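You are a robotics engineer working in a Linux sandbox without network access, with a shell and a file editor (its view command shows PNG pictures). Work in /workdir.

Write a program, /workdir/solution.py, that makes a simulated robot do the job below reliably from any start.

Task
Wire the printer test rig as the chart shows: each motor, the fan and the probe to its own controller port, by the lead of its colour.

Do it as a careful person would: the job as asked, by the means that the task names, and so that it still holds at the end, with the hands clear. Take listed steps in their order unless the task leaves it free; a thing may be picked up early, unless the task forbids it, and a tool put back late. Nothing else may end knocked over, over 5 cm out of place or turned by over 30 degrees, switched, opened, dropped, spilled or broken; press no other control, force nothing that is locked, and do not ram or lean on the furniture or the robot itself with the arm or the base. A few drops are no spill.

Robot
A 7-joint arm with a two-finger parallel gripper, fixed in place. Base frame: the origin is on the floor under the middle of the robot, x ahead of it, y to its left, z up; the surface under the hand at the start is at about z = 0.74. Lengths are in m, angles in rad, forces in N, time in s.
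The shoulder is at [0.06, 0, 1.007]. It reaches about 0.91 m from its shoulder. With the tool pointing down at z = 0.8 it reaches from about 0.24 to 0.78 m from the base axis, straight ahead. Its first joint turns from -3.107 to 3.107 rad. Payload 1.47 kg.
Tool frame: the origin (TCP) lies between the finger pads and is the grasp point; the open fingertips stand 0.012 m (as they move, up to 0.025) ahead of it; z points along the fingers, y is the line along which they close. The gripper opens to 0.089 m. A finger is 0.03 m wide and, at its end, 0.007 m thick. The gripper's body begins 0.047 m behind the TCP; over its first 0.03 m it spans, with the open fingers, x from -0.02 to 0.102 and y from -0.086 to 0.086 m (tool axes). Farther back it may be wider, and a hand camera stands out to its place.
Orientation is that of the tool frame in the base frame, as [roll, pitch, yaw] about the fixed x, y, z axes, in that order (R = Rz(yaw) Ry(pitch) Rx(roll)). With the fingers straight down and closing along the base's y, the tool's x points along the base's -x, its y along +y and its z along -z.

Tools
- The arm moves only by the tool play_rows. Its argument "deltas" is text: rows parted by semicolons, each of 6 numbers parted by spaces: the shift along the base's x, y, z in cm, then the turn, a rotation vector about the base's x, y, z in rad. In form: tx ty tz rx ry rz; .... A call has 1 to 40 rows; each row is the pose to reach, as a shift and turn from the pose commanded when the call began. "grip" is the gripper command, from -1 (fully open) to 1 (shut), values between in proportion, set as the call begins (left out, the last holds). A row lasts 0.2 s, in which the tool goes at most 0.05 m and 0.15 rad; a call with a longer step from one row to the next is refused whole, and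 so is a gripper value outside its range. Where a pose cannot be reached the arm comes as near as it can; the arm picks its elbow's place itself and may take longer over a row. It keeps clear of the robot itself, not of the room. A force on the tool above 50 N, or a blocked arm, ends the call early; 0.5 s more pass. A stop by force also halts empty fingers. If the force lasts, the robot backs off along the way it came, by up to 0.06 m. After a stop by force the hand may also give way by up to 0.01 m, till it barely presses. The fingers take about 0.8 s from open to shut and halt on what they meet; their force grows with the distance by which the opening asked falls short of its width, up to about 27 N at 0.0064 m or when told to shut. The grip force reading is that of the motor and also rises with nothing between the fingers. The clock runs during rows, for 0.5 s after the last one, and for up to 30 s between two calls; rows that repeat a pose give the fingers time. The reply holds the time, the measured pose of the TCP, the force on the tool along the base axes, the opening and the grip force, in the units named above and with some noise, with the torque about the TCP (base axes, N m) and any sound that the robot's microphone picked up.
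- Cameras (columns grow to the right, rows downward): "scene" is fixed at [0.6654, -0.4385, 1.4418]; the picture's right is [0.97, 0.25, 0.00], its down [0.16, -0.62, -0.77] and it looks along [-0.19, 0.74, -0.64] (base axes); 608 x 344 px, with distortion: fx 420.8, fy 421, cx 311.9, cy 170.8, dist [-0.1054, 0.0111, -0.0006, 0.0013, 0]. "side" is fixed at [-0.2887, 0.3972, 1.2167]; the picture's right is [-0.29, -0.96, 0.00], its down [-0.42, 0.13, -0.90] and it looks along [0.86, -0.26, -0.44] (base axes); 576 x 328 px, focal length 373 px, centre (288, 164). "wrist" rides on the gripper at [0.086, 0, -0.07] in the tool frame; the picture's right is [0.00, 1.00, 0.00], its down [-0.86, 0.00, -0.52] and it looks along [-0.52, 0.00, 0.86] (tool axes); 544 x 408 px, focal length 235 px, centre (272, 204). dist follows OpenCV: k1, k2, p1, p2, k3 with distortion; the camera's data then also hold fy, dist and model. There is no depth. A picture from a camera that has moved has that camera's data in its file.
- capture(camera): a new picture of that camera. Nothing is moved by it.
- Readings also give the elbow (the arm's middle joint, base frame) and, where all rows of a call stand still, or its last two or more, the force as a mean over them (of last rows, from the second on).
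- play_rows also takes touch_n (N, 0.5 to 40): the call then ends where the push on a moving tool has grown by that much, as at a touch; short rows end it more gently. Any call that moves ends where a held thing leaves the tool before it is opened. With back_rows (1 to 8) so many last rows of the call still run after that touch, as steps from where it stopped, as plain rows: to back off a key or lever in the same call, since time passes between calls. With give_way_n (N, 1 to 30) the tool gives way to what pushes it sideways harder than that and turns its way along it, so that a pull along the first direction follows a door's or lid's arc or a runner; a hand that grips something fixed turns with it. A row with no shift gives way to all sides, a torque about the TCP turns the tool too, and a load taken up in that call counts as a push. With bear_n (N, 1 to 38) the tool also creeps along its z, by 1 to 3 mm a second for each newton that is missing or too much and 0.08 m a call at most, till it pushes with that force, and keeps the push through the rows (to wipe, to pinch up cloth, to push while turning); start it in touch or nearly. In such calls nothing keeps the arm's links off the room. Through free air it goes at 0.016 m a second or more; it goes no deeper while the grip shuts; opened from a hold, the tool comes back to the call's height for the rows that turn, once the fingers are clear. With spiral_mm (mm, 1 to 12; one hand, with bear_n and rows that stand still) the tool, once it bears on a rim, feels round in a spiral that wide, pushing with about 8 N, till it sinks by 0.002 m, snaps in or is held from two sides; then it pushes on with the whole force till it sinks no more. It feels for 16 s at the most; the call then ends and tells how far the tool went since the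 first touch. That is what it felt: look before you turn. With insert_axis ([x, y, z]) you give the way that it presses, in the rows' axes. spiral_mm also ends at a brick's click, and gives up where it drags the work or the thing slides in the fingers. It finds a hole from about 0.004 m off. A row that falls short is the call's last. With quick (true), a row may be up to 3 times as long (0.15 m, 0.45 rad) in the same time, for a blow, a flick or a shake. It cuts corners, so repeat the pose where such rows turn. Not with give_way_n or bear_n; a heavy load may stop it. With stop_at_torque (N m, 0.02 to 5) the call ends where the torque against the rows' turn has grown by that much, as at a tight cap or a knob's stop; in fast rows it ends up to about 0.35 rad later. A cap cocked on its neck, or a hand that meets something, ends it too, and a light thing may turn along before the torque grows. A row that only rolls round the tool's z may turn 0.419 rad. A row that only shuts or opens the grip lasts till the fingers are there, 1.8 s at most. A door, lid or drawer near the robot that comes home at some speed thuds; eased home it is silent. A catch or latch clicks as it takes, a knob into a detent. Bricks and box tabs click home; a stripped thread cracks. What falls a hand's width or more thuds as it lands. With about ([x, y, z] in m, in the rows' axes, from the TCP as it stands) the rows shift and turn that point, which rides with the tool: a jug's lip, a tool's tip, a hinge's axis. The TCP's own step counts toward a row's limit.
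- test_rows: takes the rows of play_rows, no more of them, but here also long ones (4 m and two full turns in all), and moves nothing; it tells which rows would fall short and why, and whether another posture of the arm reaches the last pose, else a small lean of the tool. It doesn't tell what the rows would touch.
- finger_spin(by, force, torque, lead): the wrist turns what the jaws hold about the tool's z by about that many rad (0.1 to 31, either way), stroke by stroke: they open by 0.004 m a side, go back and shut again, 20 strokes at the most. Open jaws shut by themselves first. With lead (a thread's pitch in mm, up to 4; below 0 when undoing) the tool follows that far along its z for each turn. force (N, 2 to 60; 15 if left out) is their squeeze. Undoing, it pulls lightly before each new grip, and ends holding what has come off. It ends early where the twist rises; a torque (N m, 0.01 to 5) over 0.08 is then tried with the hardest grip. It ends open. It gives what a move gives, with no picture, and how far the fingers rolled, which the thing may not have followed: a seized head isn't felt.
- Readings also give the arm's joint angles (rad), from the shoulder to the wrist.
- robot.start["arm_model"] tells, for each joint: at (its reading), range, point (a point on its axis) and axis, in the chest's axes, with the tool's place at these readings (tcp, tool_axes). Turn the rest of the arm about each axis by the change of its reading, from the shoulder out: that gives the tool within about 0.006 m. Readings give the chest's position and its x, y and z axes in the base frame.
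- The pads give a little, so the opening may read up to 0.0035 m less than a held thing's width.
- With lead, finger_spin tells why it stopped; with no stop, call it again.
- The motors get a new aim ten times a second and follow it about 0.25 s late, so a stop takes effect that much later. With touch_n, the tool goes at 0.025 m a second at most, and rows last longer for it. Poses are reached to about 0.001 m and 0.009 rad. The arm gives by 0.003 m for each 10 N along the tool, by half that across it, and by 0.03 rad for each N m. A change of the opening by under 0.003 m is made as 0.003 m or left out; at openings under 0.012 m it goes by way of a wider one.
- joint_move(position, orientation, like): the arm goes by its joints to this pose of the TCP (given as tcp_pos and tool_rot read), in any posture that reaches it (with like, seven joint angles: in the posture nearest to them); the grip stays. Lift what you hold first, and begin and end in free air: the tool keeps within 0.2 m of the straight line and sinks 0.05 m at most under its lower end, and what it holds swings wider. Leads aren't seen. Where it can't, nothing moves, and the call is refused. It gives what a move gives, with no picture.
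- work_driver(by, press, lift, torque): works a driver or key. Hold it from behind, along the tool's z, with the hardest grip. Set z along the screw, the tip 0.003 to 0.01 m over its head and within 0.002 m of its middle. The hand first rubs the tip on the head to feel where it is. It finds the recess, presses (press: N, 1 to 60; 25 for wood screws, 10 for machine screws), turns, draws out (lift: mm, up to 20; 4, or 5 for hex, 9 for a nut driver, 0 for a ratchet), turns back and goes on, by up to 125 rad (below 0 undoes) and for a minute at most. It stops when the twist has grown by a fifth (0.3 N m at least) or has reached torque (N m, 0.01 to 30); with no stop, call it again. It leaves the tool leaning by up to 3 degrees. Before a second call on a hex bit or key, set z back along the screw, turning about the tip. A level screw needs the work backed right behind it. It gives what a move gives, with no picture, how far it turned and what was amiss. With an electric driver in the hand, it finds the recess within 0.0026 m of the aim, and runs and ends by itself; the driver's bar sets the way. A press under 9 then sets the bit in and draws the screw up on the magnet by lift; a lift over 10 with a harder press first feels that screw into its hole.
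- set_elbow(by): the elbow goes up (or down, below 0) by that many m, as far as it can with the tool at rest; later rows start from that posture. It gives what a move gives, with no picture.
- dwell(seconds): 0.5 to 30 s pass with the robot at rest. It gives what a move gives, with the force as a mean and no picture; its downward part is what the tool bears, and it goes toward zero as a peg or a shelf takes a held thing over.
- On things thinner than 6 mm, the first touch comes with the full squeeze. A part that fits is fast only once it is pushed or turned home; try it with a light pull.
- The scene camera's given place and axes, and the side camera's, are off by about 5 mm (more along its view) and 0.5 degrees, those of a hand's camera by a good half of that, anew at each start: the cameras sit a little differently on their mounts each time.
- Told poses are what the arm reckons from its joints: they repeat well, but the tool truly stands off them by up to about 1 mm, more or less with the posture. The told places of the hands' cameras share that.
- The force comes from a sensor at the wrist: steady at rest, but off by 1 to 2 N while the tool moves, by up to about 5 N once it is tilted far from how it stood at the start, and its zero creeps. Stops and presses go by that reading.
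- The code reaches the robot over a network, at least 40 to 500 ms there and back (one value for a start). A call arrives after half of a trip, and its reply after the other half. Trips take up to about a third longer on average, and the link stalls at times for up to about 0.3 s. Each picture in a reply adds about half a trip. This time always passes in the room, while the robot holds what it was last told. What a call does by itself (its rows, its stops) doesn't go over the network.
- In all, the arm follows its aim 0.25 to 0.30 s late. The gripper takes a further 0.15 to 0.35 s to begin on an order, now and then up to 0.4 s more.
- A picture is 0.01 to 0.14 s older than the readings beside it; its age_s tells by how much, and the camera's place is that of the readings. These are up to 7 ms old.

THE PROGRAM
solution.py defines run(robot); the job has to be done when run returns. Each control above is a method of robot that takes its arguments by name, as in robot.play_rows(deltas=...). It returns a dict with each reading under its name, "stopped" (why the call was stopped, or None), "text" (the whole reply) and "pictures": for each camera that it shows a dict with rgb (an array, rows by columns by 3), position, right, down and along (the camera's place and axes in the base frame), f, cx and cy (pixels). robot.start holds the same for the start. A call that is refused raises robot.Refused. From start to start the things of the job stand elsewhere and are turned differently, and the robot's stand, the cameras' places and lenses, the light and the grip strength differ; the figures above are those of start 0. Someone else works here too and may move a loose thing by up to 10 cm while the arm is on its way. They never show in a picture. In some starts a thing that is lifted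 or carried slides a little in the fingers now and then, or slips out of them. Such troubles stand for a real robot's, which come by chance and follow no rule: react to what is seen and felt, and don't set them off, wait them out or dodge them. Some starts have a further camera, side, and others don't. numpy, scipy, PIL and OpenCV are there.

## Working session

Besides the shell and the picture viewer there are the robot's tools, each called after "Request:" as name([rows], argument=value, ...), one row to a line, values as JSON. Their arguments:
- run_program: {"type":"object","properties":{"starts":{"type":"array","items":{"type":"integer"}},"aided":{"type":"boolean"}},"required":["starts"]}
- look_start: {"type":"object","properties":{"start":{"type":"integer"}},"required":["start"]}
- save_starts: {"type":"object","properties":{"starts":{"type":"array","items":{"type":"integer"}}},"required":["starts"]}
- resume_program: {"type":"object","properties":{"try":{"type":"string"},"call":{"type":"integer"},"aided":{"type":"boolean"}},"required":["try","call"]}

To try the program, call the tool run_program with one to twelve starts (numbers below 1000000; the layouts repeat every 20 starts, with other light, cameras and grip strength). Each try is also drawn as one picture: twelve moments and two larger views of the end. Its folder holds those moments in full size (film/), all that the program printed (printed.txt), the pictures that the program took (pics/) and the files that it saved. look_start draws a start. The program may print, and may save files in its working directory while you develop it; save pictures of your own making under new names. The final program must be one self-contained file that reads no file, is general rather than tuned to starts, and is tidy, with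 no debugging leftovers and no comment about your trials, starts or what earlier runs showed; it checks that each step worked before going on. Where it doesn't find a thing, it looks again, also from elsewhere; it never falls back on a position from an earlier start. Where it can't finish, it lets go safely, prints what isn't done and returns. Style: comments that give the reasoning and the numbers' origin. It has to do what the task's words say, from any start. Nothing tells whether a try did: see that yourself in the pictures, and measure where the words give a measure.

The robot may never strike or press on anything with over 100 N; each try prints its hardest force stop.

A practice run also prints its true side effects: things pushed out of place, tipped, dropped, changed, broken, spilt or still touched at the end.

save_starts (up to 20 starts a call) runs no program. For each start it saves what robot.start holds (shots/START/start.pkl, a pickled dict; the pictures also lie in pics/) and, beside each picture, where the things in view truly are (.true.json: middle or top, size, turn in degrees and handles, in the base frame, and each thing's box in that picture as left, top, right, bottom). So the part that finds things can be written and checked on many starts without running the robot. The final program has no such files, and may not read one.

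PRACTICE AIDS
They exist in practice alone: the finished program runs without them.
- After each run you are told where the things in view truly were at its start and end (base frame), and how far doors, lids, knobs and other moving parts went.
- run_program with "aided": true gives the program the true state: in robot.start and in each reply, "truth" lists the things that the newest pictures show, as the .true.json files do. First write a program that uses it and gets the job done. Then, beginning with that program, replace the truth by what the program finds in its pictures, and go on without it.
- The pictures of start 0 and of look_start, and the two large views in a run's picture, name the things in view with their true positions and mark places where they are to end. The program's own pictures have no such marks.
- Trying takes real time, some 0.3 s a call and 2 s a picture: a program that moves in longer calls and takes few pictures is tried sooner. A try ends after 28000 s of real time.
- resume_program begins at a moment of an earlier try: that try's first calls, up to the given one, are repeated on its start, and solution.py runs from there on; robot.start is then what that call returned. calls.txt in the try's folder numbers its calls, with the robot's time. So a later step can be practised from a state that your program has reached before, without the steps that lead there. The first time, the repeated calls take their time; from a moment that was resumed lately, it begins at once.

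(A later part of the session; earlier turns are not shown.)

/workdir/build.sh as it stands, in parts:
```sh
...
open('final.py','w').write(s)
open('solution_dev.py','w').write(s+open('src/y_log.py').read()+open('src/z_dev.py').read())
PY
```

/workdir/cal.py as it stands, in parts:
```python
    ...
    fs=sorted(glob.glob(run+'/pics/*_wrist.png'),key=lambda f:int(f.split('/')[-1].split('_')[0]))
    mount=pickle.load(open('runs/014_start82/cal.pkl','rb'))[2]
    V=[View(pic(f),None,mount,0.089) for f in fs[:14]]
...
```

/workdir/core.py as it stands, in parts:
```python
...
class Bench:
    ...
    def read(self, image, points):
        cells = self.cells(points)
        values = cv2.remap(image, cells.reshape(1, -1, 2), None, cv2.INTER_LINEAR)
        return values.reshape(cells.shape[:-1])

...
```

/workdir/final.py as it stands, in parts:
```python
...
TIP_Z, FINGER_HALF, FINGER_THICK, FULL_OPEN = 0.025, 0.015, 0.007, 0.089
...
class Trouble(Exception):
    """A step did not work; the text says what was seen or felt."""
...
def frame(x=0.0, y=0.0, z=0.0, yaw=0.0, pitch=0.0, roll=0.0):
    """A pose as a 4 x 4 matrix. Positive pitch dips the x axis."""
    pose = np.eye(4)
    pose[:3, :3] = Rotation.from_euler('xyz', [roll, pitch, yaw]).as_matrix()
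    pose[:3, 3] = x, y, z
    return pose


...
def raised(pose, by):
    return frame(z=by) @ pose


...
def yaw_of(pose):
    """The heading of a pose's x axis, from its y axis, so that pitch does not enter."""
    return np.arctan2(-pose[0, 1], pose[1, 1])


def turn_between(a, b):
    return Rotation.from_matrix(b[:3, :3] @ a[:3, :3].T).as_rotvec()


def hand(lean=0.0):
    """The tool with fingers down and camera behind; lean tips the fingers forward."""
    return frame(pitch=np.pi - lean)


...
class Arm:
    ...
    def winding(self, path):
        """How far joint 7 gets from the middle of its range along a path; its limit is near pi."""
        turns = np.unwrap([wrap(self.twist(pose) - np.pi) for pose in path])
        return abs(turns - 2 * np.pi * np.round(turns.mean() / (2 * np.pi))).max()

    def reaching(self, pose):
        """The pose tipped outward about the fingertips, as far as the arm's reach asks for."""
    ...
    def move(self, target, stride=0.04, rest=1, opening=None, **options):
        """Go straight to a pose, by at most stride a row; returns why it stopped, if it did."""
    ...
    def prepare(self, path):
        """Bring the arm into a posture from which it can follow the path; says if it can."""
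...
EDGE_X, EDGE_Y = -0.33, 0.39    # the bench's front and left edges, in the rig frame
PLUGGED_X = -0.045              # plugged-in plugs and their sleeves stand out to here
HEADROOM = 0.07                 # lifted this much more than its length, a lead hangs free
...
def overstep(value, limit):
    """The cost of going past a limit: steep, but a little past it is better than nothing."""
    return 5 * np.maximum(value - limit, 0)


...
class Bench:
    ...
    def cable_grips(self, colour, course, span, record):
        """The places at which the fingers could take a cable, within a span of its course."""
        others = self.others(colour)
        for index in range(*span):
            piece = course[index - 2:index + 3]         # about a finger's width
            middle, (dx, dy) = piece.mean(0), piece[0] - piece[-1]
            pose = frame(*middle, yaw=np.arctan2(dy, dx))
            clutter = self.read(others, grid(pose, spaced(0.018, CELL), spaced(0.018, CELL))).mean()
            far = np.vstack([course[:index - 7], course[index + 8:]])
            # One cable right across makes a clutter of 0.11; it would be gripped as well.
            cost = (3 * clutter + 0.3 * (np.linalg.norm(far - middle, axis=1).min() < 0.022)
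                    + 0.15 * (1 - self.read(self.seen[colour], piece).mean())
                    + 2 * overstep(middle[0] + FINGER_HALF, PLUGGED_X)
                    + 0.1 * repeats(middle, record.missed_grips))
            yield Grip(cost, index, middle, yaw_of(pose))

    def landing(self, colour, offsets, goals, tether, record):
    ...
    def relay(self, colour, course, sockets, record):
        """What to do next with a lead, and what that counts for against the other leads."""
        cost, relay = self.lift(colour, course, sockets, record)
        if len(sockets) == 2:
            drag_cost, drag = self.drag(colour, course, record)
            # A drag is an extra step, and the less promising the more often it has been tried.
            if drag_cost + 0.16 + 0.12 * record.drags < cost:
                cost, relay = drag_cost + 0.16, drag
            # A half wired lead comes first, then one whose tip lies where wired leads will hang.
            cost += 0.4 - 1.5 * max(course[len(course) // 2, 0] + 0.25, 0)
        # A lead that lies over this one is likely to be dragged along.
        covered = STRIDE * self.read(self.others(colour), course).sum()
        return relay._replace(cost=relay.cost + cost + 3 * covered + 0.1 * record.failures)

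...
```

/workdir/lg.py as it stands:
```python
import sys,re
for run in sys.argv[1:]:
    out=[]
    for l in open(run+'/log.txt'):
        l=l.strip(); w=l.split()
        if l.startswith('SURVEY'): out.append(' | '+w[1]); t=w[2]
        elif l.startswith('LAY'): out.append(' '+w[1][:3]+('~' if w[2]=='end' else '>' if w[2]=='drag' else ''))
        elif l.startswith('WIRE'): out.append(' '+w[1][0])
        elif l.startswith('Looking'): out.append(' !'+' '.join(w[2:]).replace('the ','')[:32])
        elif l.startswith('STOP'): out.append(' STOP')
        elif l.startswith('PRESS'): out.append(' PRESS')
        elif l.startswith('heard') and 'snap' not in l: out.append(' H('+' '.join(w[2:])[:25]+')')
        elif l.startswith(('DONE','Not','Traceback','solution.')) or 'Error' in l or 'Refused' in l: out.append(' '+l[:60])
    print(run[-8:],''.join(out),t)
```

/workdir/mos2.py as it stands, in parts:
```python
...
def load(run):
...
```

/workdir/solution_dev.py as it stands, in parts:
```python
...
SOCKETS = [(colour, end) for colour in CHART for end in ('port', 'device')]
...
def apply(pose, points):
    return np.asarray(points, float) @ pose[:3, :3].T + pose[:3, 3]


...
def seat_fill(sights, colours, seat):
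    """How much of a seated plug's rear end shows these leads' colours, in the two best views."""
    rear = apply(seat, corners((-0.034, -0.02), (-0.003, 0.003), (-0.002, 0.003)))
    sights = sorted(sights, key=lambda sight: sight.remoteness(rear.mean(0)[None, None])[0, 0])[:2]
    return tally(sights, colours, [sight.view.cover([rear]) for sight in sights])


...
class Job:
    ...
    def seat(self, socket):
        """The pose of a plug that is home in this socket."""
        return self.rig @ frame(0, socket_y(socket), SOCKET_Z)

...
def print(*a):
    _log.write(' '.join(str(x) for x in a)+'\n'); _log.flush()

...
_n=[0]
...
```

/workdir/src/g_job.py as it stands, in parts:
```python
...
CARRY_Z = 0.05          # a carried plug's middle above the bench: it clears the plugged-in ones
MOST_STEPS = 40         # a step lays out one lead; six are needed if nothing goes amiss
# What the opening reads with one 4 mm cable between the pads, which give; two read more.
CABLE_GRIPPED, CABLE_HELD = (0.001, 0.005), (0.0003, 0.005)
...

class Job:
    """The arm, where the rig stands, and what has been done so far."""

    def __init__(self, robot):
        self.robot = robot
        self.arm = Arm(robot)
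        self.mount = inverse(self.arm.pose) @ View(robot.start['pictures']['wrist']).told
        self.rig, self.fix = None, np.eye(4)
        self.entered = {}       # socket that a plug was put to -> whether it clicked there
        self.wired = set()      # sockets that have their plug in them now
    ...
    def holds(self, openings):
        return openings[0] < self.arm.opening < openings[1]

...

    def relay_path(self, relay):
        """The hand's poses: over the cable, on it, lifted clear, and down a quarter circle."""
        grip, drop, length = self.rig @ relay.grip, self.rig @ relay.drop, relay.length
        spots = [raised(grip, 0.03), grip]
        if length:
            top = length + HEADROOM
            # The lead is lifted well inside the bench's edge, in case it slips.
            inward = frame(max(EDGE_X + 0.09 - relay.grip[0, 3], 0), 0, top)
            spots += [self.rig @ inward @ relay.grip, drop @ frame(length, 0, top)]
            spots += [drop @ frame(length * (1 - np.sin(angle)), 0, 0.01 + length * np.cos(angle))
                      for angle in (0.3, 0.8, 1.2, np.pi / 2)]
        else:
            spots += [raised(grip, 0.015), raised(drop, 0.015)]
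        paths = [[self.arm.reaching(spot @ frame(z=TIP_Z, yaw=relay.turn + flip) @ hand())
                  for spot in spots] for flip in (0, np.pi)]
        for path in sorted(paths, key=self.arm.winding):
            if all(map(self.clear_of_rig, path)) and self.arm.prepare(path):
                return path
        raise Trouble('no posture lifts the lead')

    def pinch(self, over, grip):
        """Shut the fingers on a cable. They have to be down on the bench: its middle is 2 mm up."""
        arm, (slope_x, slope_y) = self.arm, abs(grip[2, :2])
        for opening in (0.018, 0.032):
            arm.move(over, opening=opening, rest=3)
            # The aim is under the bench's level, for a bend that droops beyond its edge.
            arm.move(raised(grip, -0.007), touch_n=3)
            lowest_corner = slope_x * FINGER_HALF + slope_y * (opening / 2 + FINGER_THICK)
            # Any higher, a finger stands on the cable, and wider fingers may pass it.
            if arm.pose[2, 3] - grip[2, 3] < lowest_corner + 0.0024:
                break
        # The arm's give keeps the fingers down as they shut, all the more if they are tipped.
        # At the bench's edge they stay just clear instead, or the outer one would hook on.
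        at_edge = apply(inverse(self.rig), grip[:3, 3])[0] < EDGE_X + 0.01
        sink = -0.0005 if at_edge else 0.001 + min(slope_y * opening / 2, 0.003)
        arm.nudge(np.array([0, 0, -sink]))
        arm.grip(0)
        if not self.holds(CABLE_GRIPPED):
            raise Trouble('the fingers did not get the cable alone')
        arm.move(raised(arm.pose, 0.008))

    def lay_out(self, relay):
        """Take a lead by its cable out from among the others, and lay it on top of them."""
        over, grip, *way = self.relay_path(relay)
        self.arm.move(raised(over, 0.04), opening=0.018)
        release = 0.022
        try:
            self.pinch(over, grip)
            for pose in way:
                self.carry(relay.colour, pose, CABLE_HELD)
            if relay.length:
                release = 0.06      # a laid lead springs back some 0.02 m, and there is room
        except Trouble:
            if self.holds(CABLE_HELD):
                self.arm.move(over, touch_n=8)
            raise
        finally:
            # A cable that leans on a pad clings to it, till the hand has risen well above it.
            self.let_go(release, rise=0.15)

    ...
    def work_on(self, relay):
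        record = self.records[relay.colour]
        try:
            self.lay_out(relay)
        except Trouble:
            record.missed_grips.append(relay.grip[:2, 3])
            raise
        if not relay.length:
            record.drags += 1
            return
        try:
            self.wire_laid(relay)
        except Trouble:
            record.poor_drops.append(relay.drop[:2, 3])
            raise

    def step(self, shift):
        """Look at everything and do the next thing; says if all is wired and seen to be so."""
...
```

View /workdir/v/a.png

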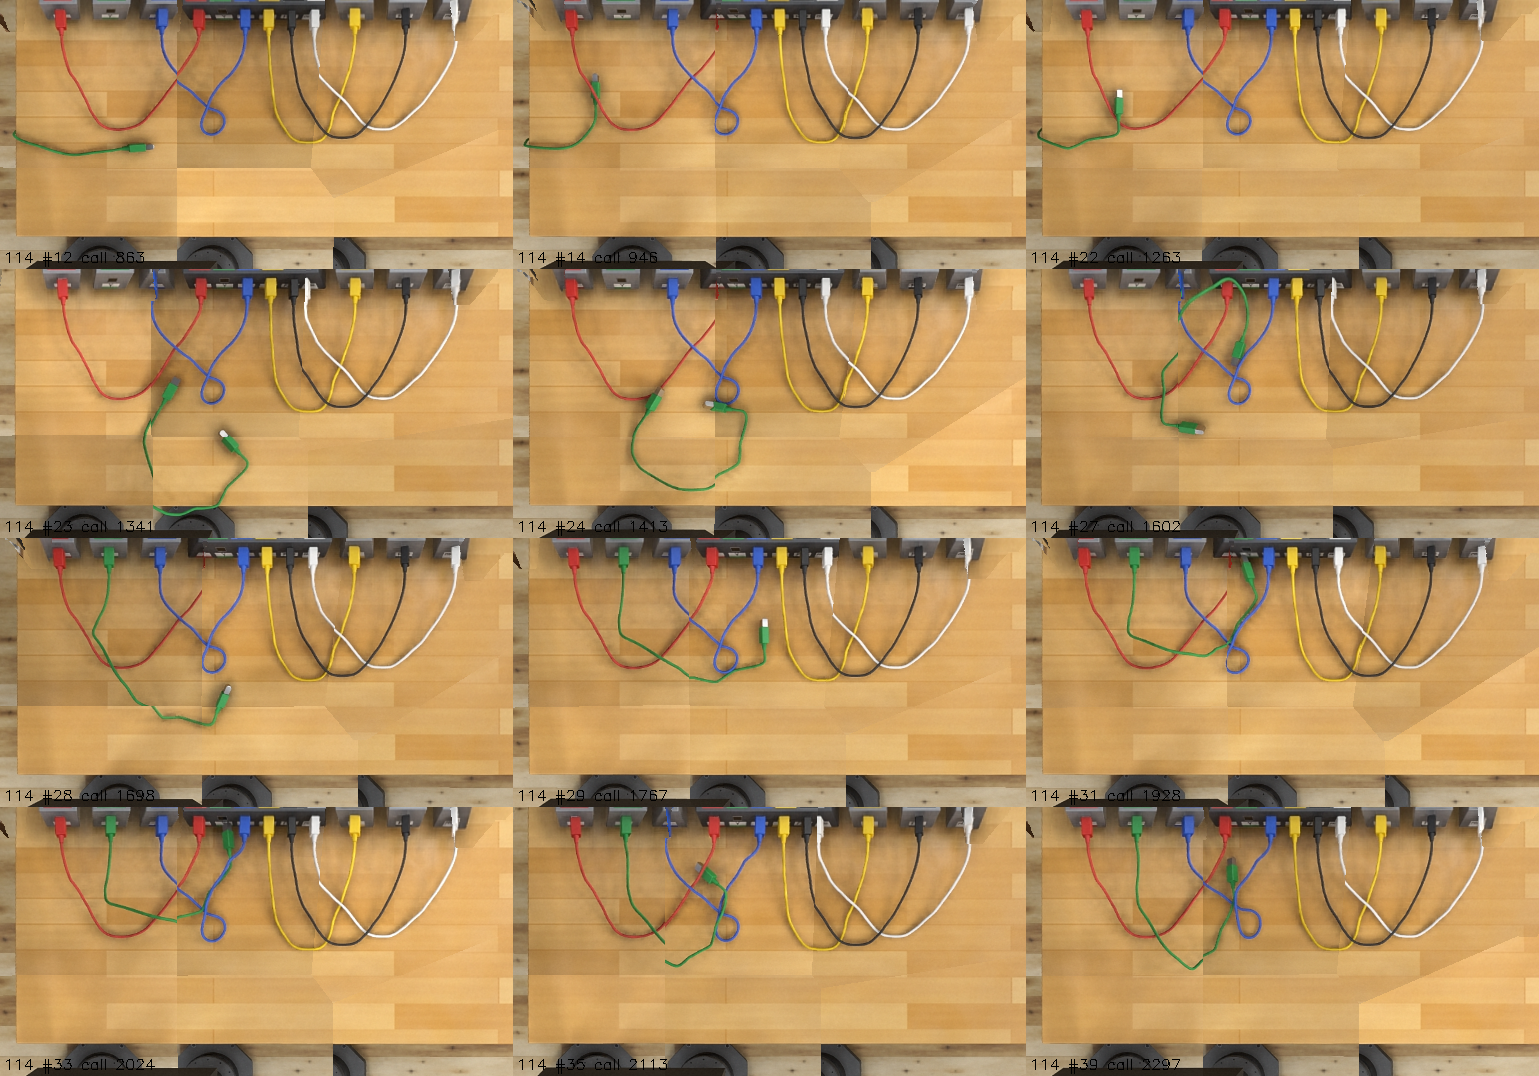

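```bash
cd /workdir && for d in runs/0{09,1[0-9],2[0-9]}_*; do if [ -f $d/log.txt ]; then if grep -q "caught" $d/log.txt; then python3 lg.py $d | cut -c1-420; fi; elif grep -q caught $d/printed.txt; then echo $d; cat $d/printed.txt | cut -c1-80; fi; done; for d in runs/019_*; do echo $d $(grep -c Looking $d/printed.txt) $(grep Looking $d/printed.txt | cut -c15-50 | tr '\n' ';'); done
```

```text
_start44  | 0 red p d | 1 yel d p | 2 blu d p | 3 bla p d | 4 whi d | 5 whi~ p | 6 gre p d | 7 gre~ | 8 gre~ d | 9 DONE 12 1353.0 1353
_start67  | 0 bla | 1 red p d | 2 yel p | 3 yel~ d | 4 bla | 5 gre> | 6 gre p d | 7 bla d | 8 bla~ p | 9 blu | 10 blu> | 11 whi d p | 12 whi~ p | 13 blu p d | 14 DONE 12 1671.3 1671
_start59  | 0 blu | 1 whi p d | 2 bla p d | 3 red d p | 4 yel d p | 5 yel~ p | 6 gre d p | 7 blu d p | 8 DONE 12 1411.7 1412
_start82  | 0 yel d p | 1 whi p d | 2 yel~ | 3 yel~ | 4 yel~ | 5 blu p d | 6 yel~ p | 7 gre | 8 red p | 9 red p | 10 bla> | 11 bla d p | 12 gre> | 13 gre d p | 14 red d p | 15 DONE 12 1751.9 1752
runs/019_start105
Looking again: the lead is caught.
All six leads are wired: twelve plugs clicked home and are seen in their sockets
runs/019_start110
Looking again: the lead is caught.
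Looking again: the lead has slipped out of the fingers.
Looking again: the lead is caught.
Looking again: the lead is caught.
Looking again: the lead is caught.
Looking again: the lead is caught.
Looking again: the fingers did not get the cable alone.
Looking again: the fingers did not get the cable alone.
Looking again: the lead is caught.
Looking again: the fingers did not get the cable alone.
Looking again: the fingers did not get the cable alone.
Looking again: the lead is caught.
Looking again: the lead is caught.
Looking again: the lead is caught.
Looking again: the fingers did not get the cable alone.
Looking again: the fingers did not get the cable alone.
Looking again: the fingers did not get the cable alone.
Looking again: the lead is caught.
Looking again: the lead is caught.
Looking again: the lead is caught.
Looking again: the fingers did not get the cable alone.
Looking again: the fingers did not get the cable alone.
Looking again: the fingers did not get the cable alone.
Looking again: the lead is caught.
Not done: the green lead is not in the Y port.
Not done: the green lead is not in the Y device.
Not done: the blue lead is not in the Z port.
Not done: the blue lead is not in the Z device.
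start114  | 0 red p d !no posture carries plug to its s | 1 red~ d | 2 blu !lead has slipped out of fingers. | 3 yel p d | 4 gre !lead is caught. | 5 gre !fingers did not get cable alone. | 6 blu p d | 7 whi d p !fingers landed on something. | 8 whi~ p | 9 bla p d | 10 gre !fingers did not get cable alone. | 11 gre> | 12 gre !no posture lifts lead. | 13 gre !lead is caught. | 14 gre !lead is caught. | 15 gre !no post
start116  | 0 whi p d | 1 bla p d | 2 red d p | 3 gre d p | 4 blu p d !lead is caught. | 5 PRESS | 6 blu~ d | 7 yel p d | 8 DONE 1582
start122  | 0 yel d !fingers landed on something. | 1 whi d p | 2 gre p d | 3 red d p | 4 blu p d | 5 yel p d !no posture carries plug to its s | 6 yel~ d | 7 bla> | 8 bla p d !lead is caught. | 9 PRESS | 10 bla~ d PRESS | 11 DONE 1779
runs/019_start100 1 the fingers did not get the cable a;
runs/019_start101 0
runs/019_start102 1 the fingers landed on something.;
runs/019_start103 0
runs/019_start104 1 the fingers did not get the cable a;
runs/019_start105 1 the lead is caught.;
runs/019_start106 2 a plug does not lie free.; a plug does not lie free.;
runs/019_start107 1 a plug does not lie free.;
runs/019_start108 1 the fingers did not get the plug al;
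runs/019_start109 1 no posture carries the plug to its ;
runs/019_start110 24 the lead is caught.; the lead has slipped out of the fin; the lead is caught.; the lead is caught.; the lead is caught.; the lead is caught.; the fingers did not get the cable a; the fingers did not get the cable a; the lead is caught.; the fingers did not get the cable a; the fingers did not get the cable a; the lead is caught.; the lead is caught.; the lead is caught.; the fingers did not get the cable a; the fingers did not get the cable a; the fingers did not get the cable a; the lead is caught.; the lead is caught.; the lead is caught.; the fingers did not get the cable a; the fingers did not get the cable a; the fingers did not get the cable a; the lead is caught.;
runs/019_start111 0
```

```bash
cd /workdir && python3 - <<'E'
import glob,re
rows=[]
for f in sorted(glob.glob('runs/0[12]*/log.txt')):
    L=open(f).read().split('\n')
    for i,l in enumerate(L):
        m=re.match(r'LAY (\w+) (\w+) \d+ \[\s*(\S+)\s+(\S+)\s*\]',l)
        if m:
            x,y=float(m[3]),float(m[4])
            if x<-0.35 or y>0.34 or y<-0.36: rows.append((x,y,f[5:-8],m[2],L[i+1][:50]))
for r in sorted(rows): print(r)
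E
```

```text
(-0.508, -0.1, '021_start112', 'bend', 'Looking again: no posture lifts the lead.')
(-0.417, -0.197, '014_start55', 'bend', '  land 0.018 -0.0066 0.0')
(-0.417, -0.195, '021_start115', 'bend', '  cable 0.0035')
(-0.415, 0.164, '013_start62', 'bend', '  cable -0.0064 0.0023 [ 0.  -0.1  0. ]')
(-0.413, 0.158, '014_start82', 'bend', '  land 0.018 -0.0072 0.0')
(-0.413, 0.161, '021_start122', 'bend', '  cable 0.0029')
(-0.409, -0.068, '013_start43', 'bend', '  cable -0.0068 0.0024 [ 0.1 -0.7  1.3]')
(-0.403, -0.239, '014_start58', 'bend', '  land 0.018 -0.0076 0.0')
(-0.395, -0.244, '021_start118', 'bend', '  cable 0.0026')
(-0.384, 0.291, '013_start43', 'bend', '  cable 0.0033 0.0032 [-0.5 -0.9  1.6]')
(-0.378, 0.249, '021_start107', 'bend', '  cable 0.0029')
(-0.375, 0.194, '013_start67', 'drag', '  cable -0.0065 0.0028 [-0.6 -0.5 -0.2]')
(-0.375, 0.202, '021_start114', 'bend', '  cable 0.0032')
(-0.367, 0.146, '014_start45', 'bend', '  land 0.018 0.0009 0.0')
(-0.365, 0.165, '021_start122', 'bend', '  cable 0.0035')
(-0.365, 0.172, '014_start57', 'bend', '  land 0.018 0.0015 0.0')
(-0.364, 0.174, '021_start117', 'bend', '  cable 0.0035')
(-0.361, -0.225, '013_start62', 'bend', '  cable 0.0017 0.0036 [ 0.6 -0.3 -0.2]')
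(-0.361, 0.17, '013_start62', 'bend', '  cable 0.002 0.0036 [ 0.   0.2 -0.1]')
(-0.361, 0.361, '013_start46', 'bend', '  cable 0.0017 0.0036 [-0.2 -0.3  0.1]')
(-0.36, 0.149, '021_start114', 'bend', '  cable 0.0024')
(-0.359, -0.226, '021_start122', 'bend', '  cable 0.0035')
(-0.359, 0.176, '014_start82', 'bend', '  land 0.018 0.0006 0.0')
(-0.358, -0.231, '014_start82', 'bend', '  land 0.018 0.0013 0.0')
(-0.357, 0.083, '014_start51', 'bend', '  land 0.018 0.0008 0.0')
(-0.356, -0.292, '013_start43', 'bend', '  cable 0.001 0.0036 [ 0.1 -0.6  1.4]')
(-0.353, -0.21, '013_start69', 'bend', '  cable 0.0013 0.0035 [ 0.5 -0.9 -0.3]')
(-0.351, -0.111, '013_start41', 'bend', '  cable -0.0003 0.0029 [0.  0.3 0.5]')
(-0.351, -0.092, '021_start107', 'bend', '  cable 0.0032')
(-0.314, 0.366, '014_start53', 'bend', '  land 0.018 0.0002 0.0')
(-0.312, 0.368, '021_start113', 'bend', '  cable 0.0037')
(-0.312, 0.399, '014_start51', 'bend', '  land 0.018 0.0007 0.0')
(-0.26, -0.375, '013_start48', 'bend', '  cable 0.0008 0.0037 [-0.3  0.5 -0.3]')
(-0.222, 0.496, '021_start114', 'bend', 'Looking again: no posture lifts the lead.')
(-0.216, 0.521, '021_start114', 'bend', 'Looking again: no posture lifts the lead.')
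(-0.215, 0.497, '021_start114', 'bend', 'Looking again: no posture lifts the lead.')
(-0.207, -0.391, '013_start62', 'drag', '  cable 0.0053 0.0 [-0.4  0.   0.6]')
(-0.207, 0.352, '021_start130', 'bend', '  cable 0.0036')
(-0.207, 0.385, '021_start114', 'drag', '  cable 0.0032')
(-0.206, 0.351, '013_start50', 'bend', '  cable 0.0001 0.0036 [-0.1 -0.3 -0.1]')
(-0.205, 0.354, '021_start110', 'bend', '  cable 0.0036')
(-0.204, 0.358, '021_start114', 'bend', '  cable 0.0028')
(-0.201, 0.361, '021_start114', 'bend', '  cable 0.0028')
(-0.198, -0.372, '013_start62', 'drag', '  cable 0.0042 0.0 [-0.4 -0.1  0.9]')
(-0.198, 0.511, '021_start114', 'bend', 'Looking again: no posture lifts the lead.')
(-0.197, -0.372, '021_start122', 'drag', '  cable 0.0024')
(-0.197, 0.506, '021_start114', 'bend', 'Looking again: no posture lifts the lead.')
(-0.191, -0.37, '014_start82', 'drag', '  land 0.018 0.0048 0.0037')
(-0.191, 0.382, '021_start114', 'bend', 'Looking again: no posture lifts the lead.')
(-0.184, 0.349, '021_start114', 'drag', '  cable 0.0024')
(-0.177, -0.361, '013_start62', 'drag', '  cable 0.004 0.0 [-0.2 -0.2  0.5]')
(-0.165, 0.536, '021_start114', 'bend', 'Looking again: the fingers did not get the cable a')
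(-0.144, 0.527, '021_start114', 'bend', 'Looking again: the fingers did not get the cable a')
(-0.137, 0.451, '021_start114', 'bend', 'Looking again: the fingers did not get the cable a')
```

```bash
cd /workdir && cp -r src src_v5 && python3 - <<'E'
p='src/g_plan.py'; s=open(p).read()
def rep(a,b):
    global s
    assert s.count(a)==1,(s.count(a),a); s=s.replace(a,b)
rep('''            # One cable right across makes a clutter of 0.11; it would be gripped as well.
            cost = (3 * clutter + 0.3 * (np.linalg.norm(far - middle, axis=1).min() < 0.022)
                    + 0.15 * (1 - self.read(self.seen[colour], piece).mean())
                    + 2 * overstep(middle[0] + FINGER_HALF, PLUGGED_X)
''','''            # One cable right across makes a clutter of 0.11; it would be gripped as well.
            # A U stands out level from the front edge for 0.09 m; elsewhere it may hang down.
            cost = (3 * clutter + 0.3 * (np.linalg.norm(far - middle, axis=1).min() < 0.022)
                    + 0.15 * (1 - self.read(self.seen[colour], piece).mean())
                    + 2 * overstep(middle[0] + FINGER_HALF, PLUGGED_X)
                    + 2 * overstep(EDGE_X - 0.09, middle[0]) + overstep(middle[1], EDGE_Y + 0.01)
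''')
rep('''            # A drag is an extra step, and the less promising the more often it has been tried.
            if drag_cost + 0.16 + 0.12 * record.drags < cost:
''','''            # A drag is an extra step. Earlier drags speak against it, missed grips for it.
            if drag_cost + 0.16 + 0.12 * record.drags - 0.08 * len(record.missed_grips) < cost:
''')
open(p,'w').write(s)

p='src/g_job.py'; s=open(p).read()
rep('''MOST_STEPS = 40 ''','''MOST_STEPS = 50 ''')
rep('''class Job:
''','''def descent(length):
    """Shifts from its last place that lay a hanging lead down flat, along a quarter circle."""
    return [frame(length * (1 - np.sin(angle)), 0, 0.01 + length * np.cos(angle))
            for angle in (0.3, 0.8, 1.2, np.pi / 2)]


class Job:
''')
a=s.index('    def relay_path(self, relay):'); b=s.index('    def pinch(self')
s=s[:a]+'''    def hand_poses(self, spots, turn):
        """The hand with its fingertips at these spots and turned so far from their x axes."""
        return [self.arm.reaching(spot @ frame(z=TIP_Z, yaw=turn) @ hand()) for spot in spots]

    def relay_path(self, relay):
        """The hand's turn, and its poses: over the cable, on it, lifted clear and down again."""
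        grip, drop, length = self.rig @ relay.grip, self.rig @ relay.drop, relay.length
        ways = [[raised(grip, 0.015), raised(drop, 0.015)]]
        if length:
            # The lead is lifted well inside the bench's edges, in case it slips.
            x, y = relay.grip[:2, 3]
            inward = frame(max(EDGE_X + 0.09 - x, 0), min(EDGE_Y - 0.12 - y, 0), length + HEADROOM)
            top, over_drop = self.rig @ inward @ relay.grip, drop @ frame(length, 0, inward[2, 3])
            down = [drop @ shift for shift in descent(length)]
            ways = [[top, over_drop, *down]]
            swing = turn_between(grip, drop)[2]
            if abs(swing) > np.pi / 2:      # joint 7 may have room only the other way round
                via = frame(*(top + over_drop)[:3, 3] / 2, yaw_of(grip) + swing / 2 + np.pi)
                ways.append([top, via, over_drop, *down])
        for way in ways:
            paths = {turn: self.hand_poses([raised(grip, 0.03), grip, *way], turn)
                     for turn in (relay.turn, relay.turn + np.pi)}
            for turn, path in sorted(paths.items(), key=lambda item: self.arm.winding(item[1])):
                if all(map(self.clear_of_rig, path)) and self.arm.prepare(path):
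                    return turn, path
        raise Trouble('no posture lifts the lead')

'''+s[b:]
rep('''        over, grip, *way = self.relay_path(relay)
''','''        turn, (over, grip, *way) = self.relay_path(relay)
''')
rep('''            if self.holds(CABLE_HELD):
                self.arm.move(over, touch_n=8)
            raise
''','''            # Let down on the spot, a hanging lead buckles and springs away; so it is laid back.
            spots = [self.rig @ relay.grip @ shift for shift in descent(relay.length)]
            for pose in filter(self.clear_of_rig, self.hand_poses(spots, turn)):
                if self.holds(CABLE_HELD) and pose[2, 3] < self.arm.pose[2, 3] - 0.002:
                    self.arm.move(pose, touch_n=8)
            raise
''')
rep('''            record.missed_grips.append(relay.grip[:2, 3])
            raise
''','''            record.missed_grips.append(relay.grip[:2, 3])
            raise
        record.missed_grips.clear()
''')
open(p,'w').write(s)
E
sh build.sh && awk 'length>100' final.py && python3 -c "import final" && python3 tc.py 021s114:5,12,15,21 021s112:6,11 && grep -n "" runs/021_start112/log.txt | sed -n '/SURVEY 10 /,/SURVEY 17 /p' | cut -c1-130
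```

```text
gre> 0.46; blu 0.49; bla 0.69; whi 0.57; 
gre 0.33; 
gre> 0.56; 
gre 0.40; 
yel 0.60; 
yel 0.42; 
72:SURVEY 10 1254 call 688 *0.9 *0.9 *1.0 *0.9 *0.5 *0.9 0.7 0.0 *0.8 *0.9 *1.0 *0.9
73:LAY yellow bend 107 [-0.211 -0.058] -96 -> [-0.315 -0.105] 0 0.247 cost 0.73
74:  cable 0.0032
75:Looking again: a plug is not to be seen.
76:SURVEY 11 1344 call 728 *0.9 *0.9 *0.9 *0.9 *0.8 *0.8 0.0 0.0 *0.9 *0.8 *1.0 *1.0
77:LAY yellow bend 72 [-0.508 -0.1  ] -67 -> [-0.265 -0.11 ] 9 0.223 cost 1.00
78:Looking again: no posture lifts the lead.
79:SURVEY 12 1403 call 768 *0.8 *0.9 *0.9 *0.9 *0.8 *0.9 0.0 0.0 *0.9 *0.9 *1.0 *0.9
80:LAY yellow bend 80 [-0.122 -0.154] 161 -> [-0.325 -0.07 ] 0 0.229 cost 0.92
81:Looking again: no posture lifts the lead.
82:SURVEY 13 1457 call 804 *0.9 *0.9 *1.0 *0.9 *0.6 *0.9 0.0 0.0 *0.9 *0.8 *1.0 *0.9
83:LAY yellow bend 90 [-0.124 -0.155] 137 -> [-0.29  -0.125] 9 0.223 cost 1.02
84:Looking again: no posture lifts the lead.
85:SURVEY 14 1512 call 840 *0.9 *0.9 *1.0 *0.9 *0.7 *0.8 0.0 0.0 *0.9 *0.8 *1.0 *1.0
86:LAY yellow bend 77 [-0.122 -0.153] 159 -> [-0.255 -0.135] 17 0.235 cost 1.19
87:Looking again: no posture lifts the lead.
88:SURVEY 15 1576 call 880 *0.8 *0.9 *1.0 *0.9 *0.9 *0.9 0.0 0.0 *0.9 *0.8 *1.0 *1.0
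89:LAY yellow bend 80 [-0.121 -0.153] 161 -> [-0.325 -0.07 ] 0 0.229 cost 1.52
90:Looking again: no posture lifts the lead.
91:SURVEY 16 1631 call 916 *0.9 *0.9 *1.0 *1.0 *0.6 *0.9 0.0 0.0 *0.9 *0.8 *1.0 *0.9
92:LAY yellow bend 50 [-0.215 -0.164] 112 -> [-0.36  -0.065] -9 0.313 cost 1.44
93:  cable 0.0029
94:WIRE port call 942 [-0.276 -0.012] 23
95:  insert True -1.2
96:WIRE device call 964 [-0.199 -0.135] 5
97:Looking again: the fingers landed on something.
98:SURVEY 17 1811 call 997 *0.9 *0.9 *1.0 *0.9 *0.7 *0.8 *1.0 0.0 *0.9 *0.8 *0.9 *1.0
```

View /workdir/v/a.png

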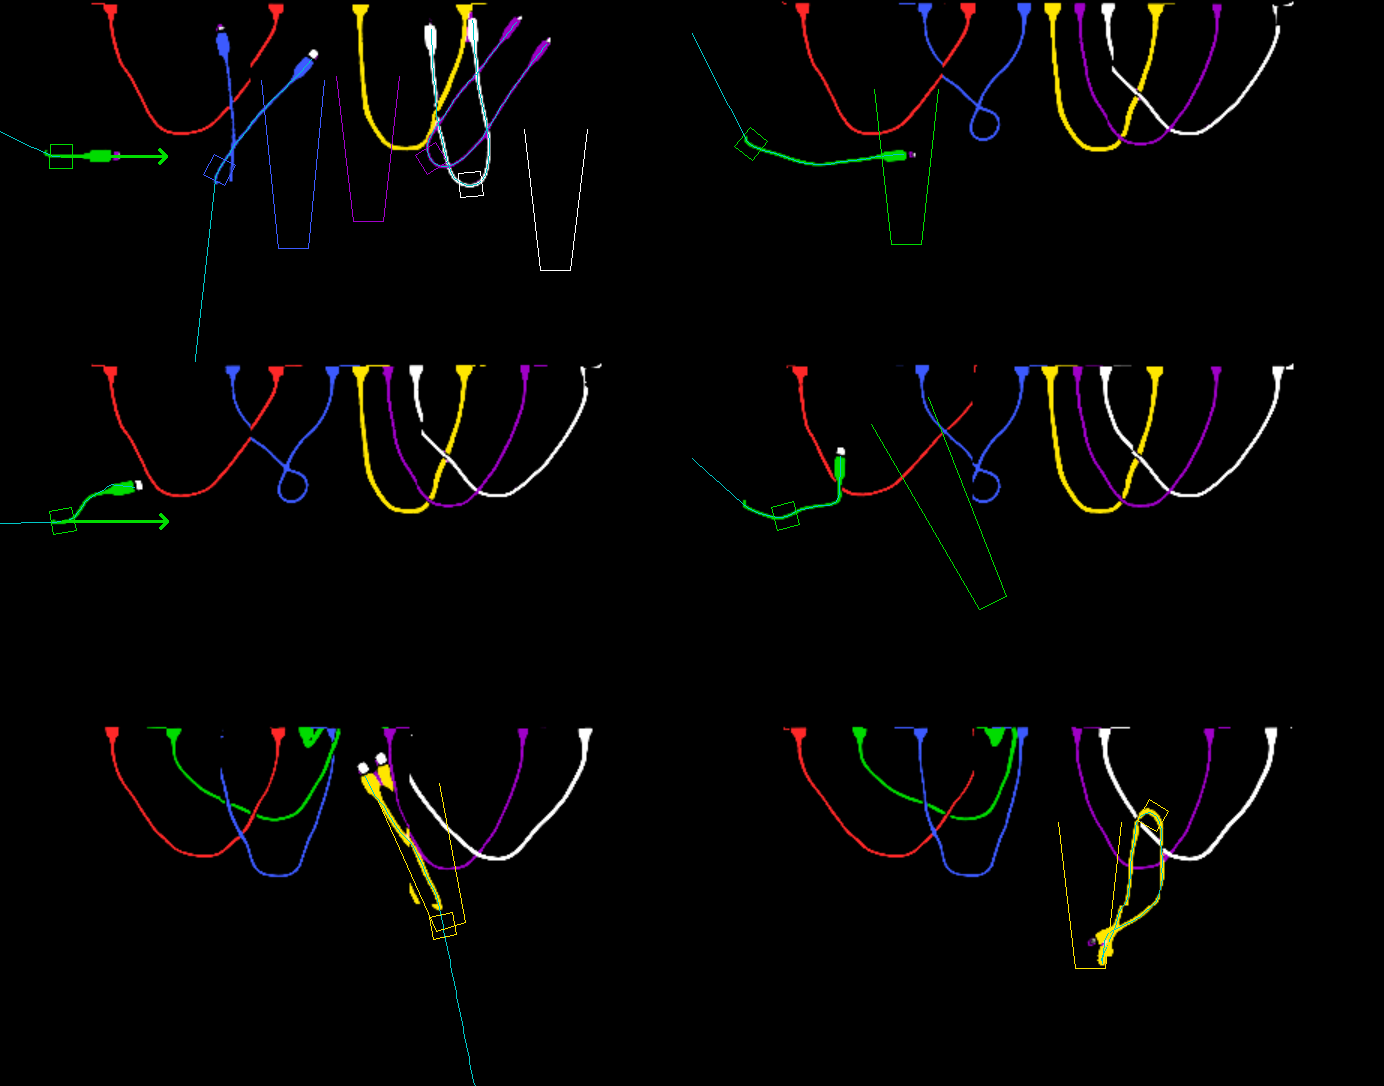

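```bash
cd /workdir && cat src/z_exp.py; head -5 runs/020_start110/log.txt; ls runs/020_start110 | head
```

```text
CAL=[[[0.7080194064203704, -0.7061929765525471, 0.0, 0.607005318689887], [0.7061929765525471, 0.7080194064203704, 0.0, 0.338132518938207], [0.0, 0.0, 1.0, 0.7394766854295355], [0.0, 0.0, 0.0, 1.0]], [[0.9999962698165157, -0.0023053621862554907, 0.0014648065554423145, 0.0005189744609484967], [0.00229694478211121, 0.9999809891597351, 0.005722356488884303, 0.0011056757936924783], [-0.0014779708125046173, -0.005718970563670311, 0.9999825543368092, -0.0026945631084966592], [0.0, 0.0, 0.0, 1.0]], [[0.001249268990651711, -0.8563352127727116, -0.5164188636102512, 0.0867037516502574], [0.9999992004419499, 0.001171046935413805, 0.0004772468291751506, -0.0009987203144855156], [0.0001960674626138541, -0.5164190469130564, 0.8563359910356221, -0.06919849714772686], [0.0, 0.0, 0.0, 1.0]]]
DROP=np.array([[0.9553364891256059, 0.29552020666133955, 0.0, -0.2899999999999999], [-0.29552020666133955, 0.9553364891256059, -0.0, 0.15], [-0.0, 0.0, 0.9999999999999999, 0.0], [0.0, 0.0, 0.0, 1.0]]); TURN=1.5617306471567323; LENGTH=0.223
def run(robot):
    robot.start['pictures']=robot.capture(camera='wrist')['pictures']
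    j=Job(Counted(robot)); j.rig,j.fix,j.mount=[np.array(x) for x in CAL]; arm=j.arm
    def show(w):
        robot.capture(camera='wrist'); robot.capture(camera='scene')
        print(w,(inverse(j.rig)@arm.pose)[:3,3],round(np.degrees(yaw_of(inverse(j.rig)@arm.pose))),arm.opening,arm.force)
    show('start')
    drop=j.rig@DROP; length=LENGTH
    spots=[drop @ frame(length, 0, length+HEADROOM)]+[drop @ frame(length * (1 - np.sin(angle)), 0, 0.01 + length * np.cos(angle)) for angle in (0.3, 0.8, 1.2, np.pi / 2)]
    paths = [[arm.reaching(spot @ frame(z=TIP_Z, yaw=TURN + flip) @ hand()) for spot in spots] for flip in (0, np.pi)]
    path=min(paths,key=lambda p:np.linalg.norm(turn_between(arm.pose,p[0])))
    for p in path:
        print(arm.move(p,touch_n=5)); show('way')
    arm.grip(0.022); show('open')
    arm.move(raised(arm.pose,0.05)); show('up')
    j.survey([(-0.09,0.089)]); show('survey')
start [-0.24   0.106  0.318] 90 0.0036 [-0.6  0.6 -0.4]
None
way [-0.077  0.084  0.317] 72 0.0036 [-0.9  0.8  0. ]
None
way [-0.14   0.104  0.249] 72 0.0036 [-0.5  0.8  0. ]
calls.txt
film
film.png
log.txt
pics
printed.txt
solution.py
```

```bash
cd /workdir && cat > mkres.py <<'E'
# mkres.py 021s114 steps [shift]: solution.py for resuming just before a survey
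import sys,pickle,glob
run=glob.glob('runs/'+sys.argv[1].replace('s','_start'))[0]
cal=[x.tolist() for x in pickle.load(open(run+'/cal.pkl','rb'))]
s=open('solution_dev.py').read()+'''
CAL=%r
MOST_STEPS=%s
_init=Job.__init__
def _i(j,robot):
    _init(j,robot); j.rig,j.fix,j.mount=[np.array(x) for x in CAL]; j.arm.park_spot=apply(j.rig,(-0.2,0,0))
    pickle.dump((j.rig,j.fix,j.mount),open('cal.pkl','wb'))
Job.__init__=_i
_sa=Job.survey_all
def _s(j,shift):
    first=_n[0]==0
    b=_sa(j,%s if first else shift)
    if first:
        j.wired={s for s in SOCKETS if seat_fill(b.sights,[s[0]],j.seat(s))>0.6}; j.entered=dict.fromkeys(j.wired,True)
    return b
Job.survey_all=_s
_r2=run
def run(robot):
    robot.start['pictures']=robot.capture(camera='wrist')['pictures']
    _r2(robot)
'''%(cal,sys.argv[2],sys.argv[3] if len(sys.argv)>3 else 0)
open('solution.py','w').write(s)
E
python3 mkres.py 021s114 3 -0.04; sed -n 312,322p runs/021_start114/calls.txt; sed -n 705,730p runs/021_start112/calls.txt
```

```text
312 592.0 s play_rows
313 593.1 s play_rows
314 595.1 s play_rows
315 596.4 s play_rows
316 596.5 s test_rows
317 598.3 s play_rows
318 598.4 s capture
319 598.6 s test_rows
320 600.4 s play_rows
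321 600.5 s capture
322 600.7 s test_rows
705 1318.2 s play_rows
706 1320.7 s play_rows
707 1322.5 s play_rows
708 1322.7 s test_rows
709 1326.9 s play_rows
710 1327.1 s capture
711 1327.5 s test_rows
712 1329.1 s play_rows
713 1329.3 s capture
714 1329.6 s test_rows
715 1331.4 s play_rows
716 1331.6 s capture
717 1331.9 s test_rows
718 1334.3 s play_rows
719 1334.5 s capture
720 1334.8 s test_rows
721 1336.5 s play_rows
722 1336.7 s capture
723 1337.0 s test_rows
724 1341.3 s play_rows
725 1341.5 s capture
726 1341.8 s test_rows
727 1344.4 s play_rows
728 1344.6 s capture
729 1346.2 s test_rows
730 1347.5 s play_rows
```

Request:
resume_program(try="021_start114", call=315)

```text
start 114: the program ran to its end; ended at 1140 s after 271 calls; force stops 0; side effects: none; picture: runs/022_start114/film.png
truly, at the start (base frame, m): red lead middle [0.161, 0.465, 0.743]; red plug middle [0.107, 0.577, 0.746], turned 15.0 degrees; red plug middle [0.153, 0.589, 0.746], turned 15.0 degrees; green lead middle [-0.043, 0.437, 0.743]; green plug middle [-0.005, 0.557, 0.746], turned -29.0 degrees; green plug middle [0.037, 0.533, 0.746], turned -29.0 degrees; blue lead middle [0.322, 0.365, 0.743]; blue plug middle [0.284, 0.484, 0.746], turned 7.0 degrees; blue plug middle [0.332, 0.49, 0.746], turned 7.0 degrees; yellow lead middle [0.245, 0.439, 0.743]; yellow plug middle [0.226, 0.561, 0.746], turned 2.0 degrees; yellow plug middle [0.274, 0.562, 0.746], turned 2.0 degrees; black lead middle [0.408, 0.474, 0.745]; black plug middle [0.463, 0.585, 0.746], turned -38.0 degrees; black plug middle [0.501, 0.555, 0.746], turned -35.0 degrees; white lead middle [0.395, 0.458, 0.743]
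truly, at the end (base frame, m): red lead middle [0.041, 0.504, 0.751]; red plug middle [-0.07, 0.612, 0.766], turned 3.0 degrees; red plug middle [0.154, 0.613, 0.766], turned -2.0 degrees; green lead middle [0.099, 0.498, 0.754]; green plug middle [0.005, 0.613, 0.766], turned 0.0 degrees; green plug middle [0.189, 0.613, 0.766], turned -1.0 degrees; blue lead middle [0.149, 0.494, 0.752]; blue plug middle [0.08, 0.613, 0.766], turned 0.0 degrees; blue plug middle [0.223, 0.612, 0.766], turned -1.0 degrees; yellow lead middle [0.321, 0.495, 0.751]; yellow plug middle [0.257, 0.613, 0.766], turned 1.0 degrees; yellow plug middle [0.4, 0.613, 0.766], turned 0.0 degrees; black lead middle [0.416, 0.464, 0.743]; black plug middle [0.462, 0.584, 0.746], turned -25.0 degrees; black plug middle [0.495, 0.549, 0.746], turned -30.0 degrees; white lead middle [0.438, 0.503, 0.755]
```

```bash
cd /workdir && cut -c1-130 runs/022_start114/log.txt; python3 mkres.py 021s112 2 0.04
```

```text
SURVEY 0 621 call 22 0.9 0.9 0.0 0.0 0.0 0.0 1.0 1.0 0.0 0.0 0.0 0.0
LAY blue bend 104 [-0.286  0.109] -1 -> [-0.295  0.11 ] 0 0.223 cost 0.42
  cable 0.0036
WIRE device call 44 [-0.119  0.161] 79
  heard 59 snap
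  insert True -1.7
WIRE port call 64 [-0.099  0.051] 67
  insert True 0.1
SURVEY 1 788 call 109 *0.9 *0.9 0.0 0.0 *0.9 *0.9 *1.0 *0.9 0.0 0.0 0.0 0.0
LAY green bend 87 [-0.255  0.325] -30 -> [-0.31   0.135] 0 0.223 cost 0.44
  cable 0.0036
WIRE port call 131 [-0.136  0.093] 106
  push from -3.6 38
  pushed to 0.2
  insert True 0.2
WIRE device call 160 [-0.127  0.201] 126
  insert True 1.0
SURVEY 2 972 call 201 *0.9 *0.8 *1.0 *0.9 *1.0 *0.9 *1.0 *0.9 0.0 0.0 0.0 0.0
LAY white bend 104 [-0.243 -0.172] 8 -> [-0.36 -0.28] 0 0.223 cost 0.58
  cable 0.0036
WIRE device call 219 [-0.172 -0.338] 83
  push from -2.8 38
  pushed to -1.1
  insert True -1.1
WIRE port call 249 [-0.164 -0.223] 114
  insert True -4.3
Not done: the black lead is not home in the FAN port.
Not done: the black lead is not home in the FAN device.
DONE
```

Request:
resume_program(try="021_start112", call=707)

```text
start 112: the program ran to its end; ended at 1524 s after 108 calls; force stops 0; side effects: none; picture: runs/023_start112/film.png
truly, at the start (base frame, m): red lead middle [0.326, 0.084, 0.743]; red plug middle [0.445, 0.122, 0.746], turned -84.0 degrees; red plug middle [0.45, 0.074, 0.746], turned -84.0 degrees; green lead middle [0.311, 0.178, 0.743]; green plug middle [0.43, 0.216, 0.746], turned -83.0 degrees; green plug middle [0.436, 0.169, 0.746], turned -83.0 degrees; blue lead middle [0.324, -0.182, 0.745]; blue plug middle [0.412, -0.093, 0.746], turned -55.0 degrees; blue plug middle [0.439, -0.132, 0.746], turned -54.0 degrees; yellow lead middle [0.422, -0.152, 0.746]; yellow plug middle [0.532, -0.079, 0.746], turned -67.0 degrees; yellow plug middle [0.535, -0.126, 0.746], turned -62.0 degrees; black lead middle [0.397, -0.281, 0.743]; black plug middle [0.508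, -0.335, 0.746], turned -127.0 degrees; black plug middle [0.479, -0.374, 0.746], turned -127.0 degrees; white lead middle [0.414, -0.186, 0.744]
truly, at the end (base frame, m): red lead middle [0.454, 0.106, 0.752]; red plug middle [0.563, 0.22, 0.766], turned -89.0 degrees; red plug middle [0.563, -0.005, 0.766], turned -92.0 degrees; green lead middle [0.491, 0.014, 0.764]; green plug middle [0.563, 0.145, 0.766], turned -89.0 degrees; green plug middle [0.563, -0.039, 0.766], turned -91.0 degrees; blue lead middle [0.445, 0.0, 0.753]; blue plug middle [0.563, 0.07, 0.766], turned -90.0 degrees; blue plug middle [0.563, -0.073, 0.766], turned -90.0 degrees; yellow lead middle [0.446, -0.172, 0.753]; yellow plug middle [0.563, -0.107, 0.766], turned -90.0 degrees; yellow plug middle [0.563, -0.25, 0.766], turned -90.0 degrees; black lead middle [0.448, -0.232, 0.751]; black plug middle [0.561, -0.141, 0.766], turned -89.0 degrees; black plug middle [0.56, -0.325, 0.766], turned -91.0 degrees; white lead middle [0.454, -0.288, 0.756]
```

```bash
cd /workdir && cut -c1-130 runs/023_start112/log.txt; grep -h "insert True" runs/021*/log.txt | awk '{print $3}' | sort -n | head -12 | tr '\n' ' '; tail -32 runs/022_start114/calls.txt | head -14
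```

```text
SURVEY 0 1343 call 18 0.9 0.9 1.0 0.9 0.7 0.8 0.0 0.0 0.9 0.8 1.0 1.0
LAY yellow bend 112 [-0.205 -0.278] 117 -> [-0.265 -0.11 ] 9 0.223 cost 0.39
  cable 0.0032
WIRE port call 44 [-0.131 -0.032] -9
  push from -6.5 38
  heard 62 snap
  pushed to -2.4
  insert True -2.4
WIRE device call 68 [-0.068 -0.171] -14
  insert True -1.9
SURVEY 1 1520 call 105 *0.9 *0.9 *1.0 *0.9 *0.6 *0.9 *1.0 *1.0 *0.9 *0.8 *1.0 *0.9
All six leads are wired: twelve plugs clicked home and are seen in their sockets.
DONE
-3.6 -3.3 -3.3 -3.3 -3.1 -3.1 -2.8 -2.8 -2.7 -2.6 -2.6 -2.3 555 1077.7 s play_rows
556 1078.7 s play_rows
557 1079.8 s play_rows
558 1080.8 s play_rows
559 1081.9 s play_rows
560 1082.9 s play_rows
561 1085.0 s play_rows
562 1086.2 s play_rows
563 1086.3 s test_rows
564 1088.2 s play_rows
565 1088.3 s capture
566 1088.6 s test_rows
567 1090.2 s play_rows
568 1090.3 s capture
```

```bash
cd /workdir && ls runs/022_start114/ runs/022_start114/film; ls runs/022_start114/pics | sort -n | tail -6
```

```text
runs/022_start114/:
cal.pkl
calls.txt
film
film.png
log.txt
pics
printed.txt
solution.py

runs/022_start114/film:
00_0s.png
01_36s.png
02_77s.png
03_117s.png
04_176s.png
05_256s.png
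06_354s.png
07_505s.png
08_711s.png
09_833s.png
10_978s.png
11_1140s.png
592_wrist.json
592_wrist.png
620_wrist.json
620_wrist.png
623_wrist.json
623_wrist.png
```

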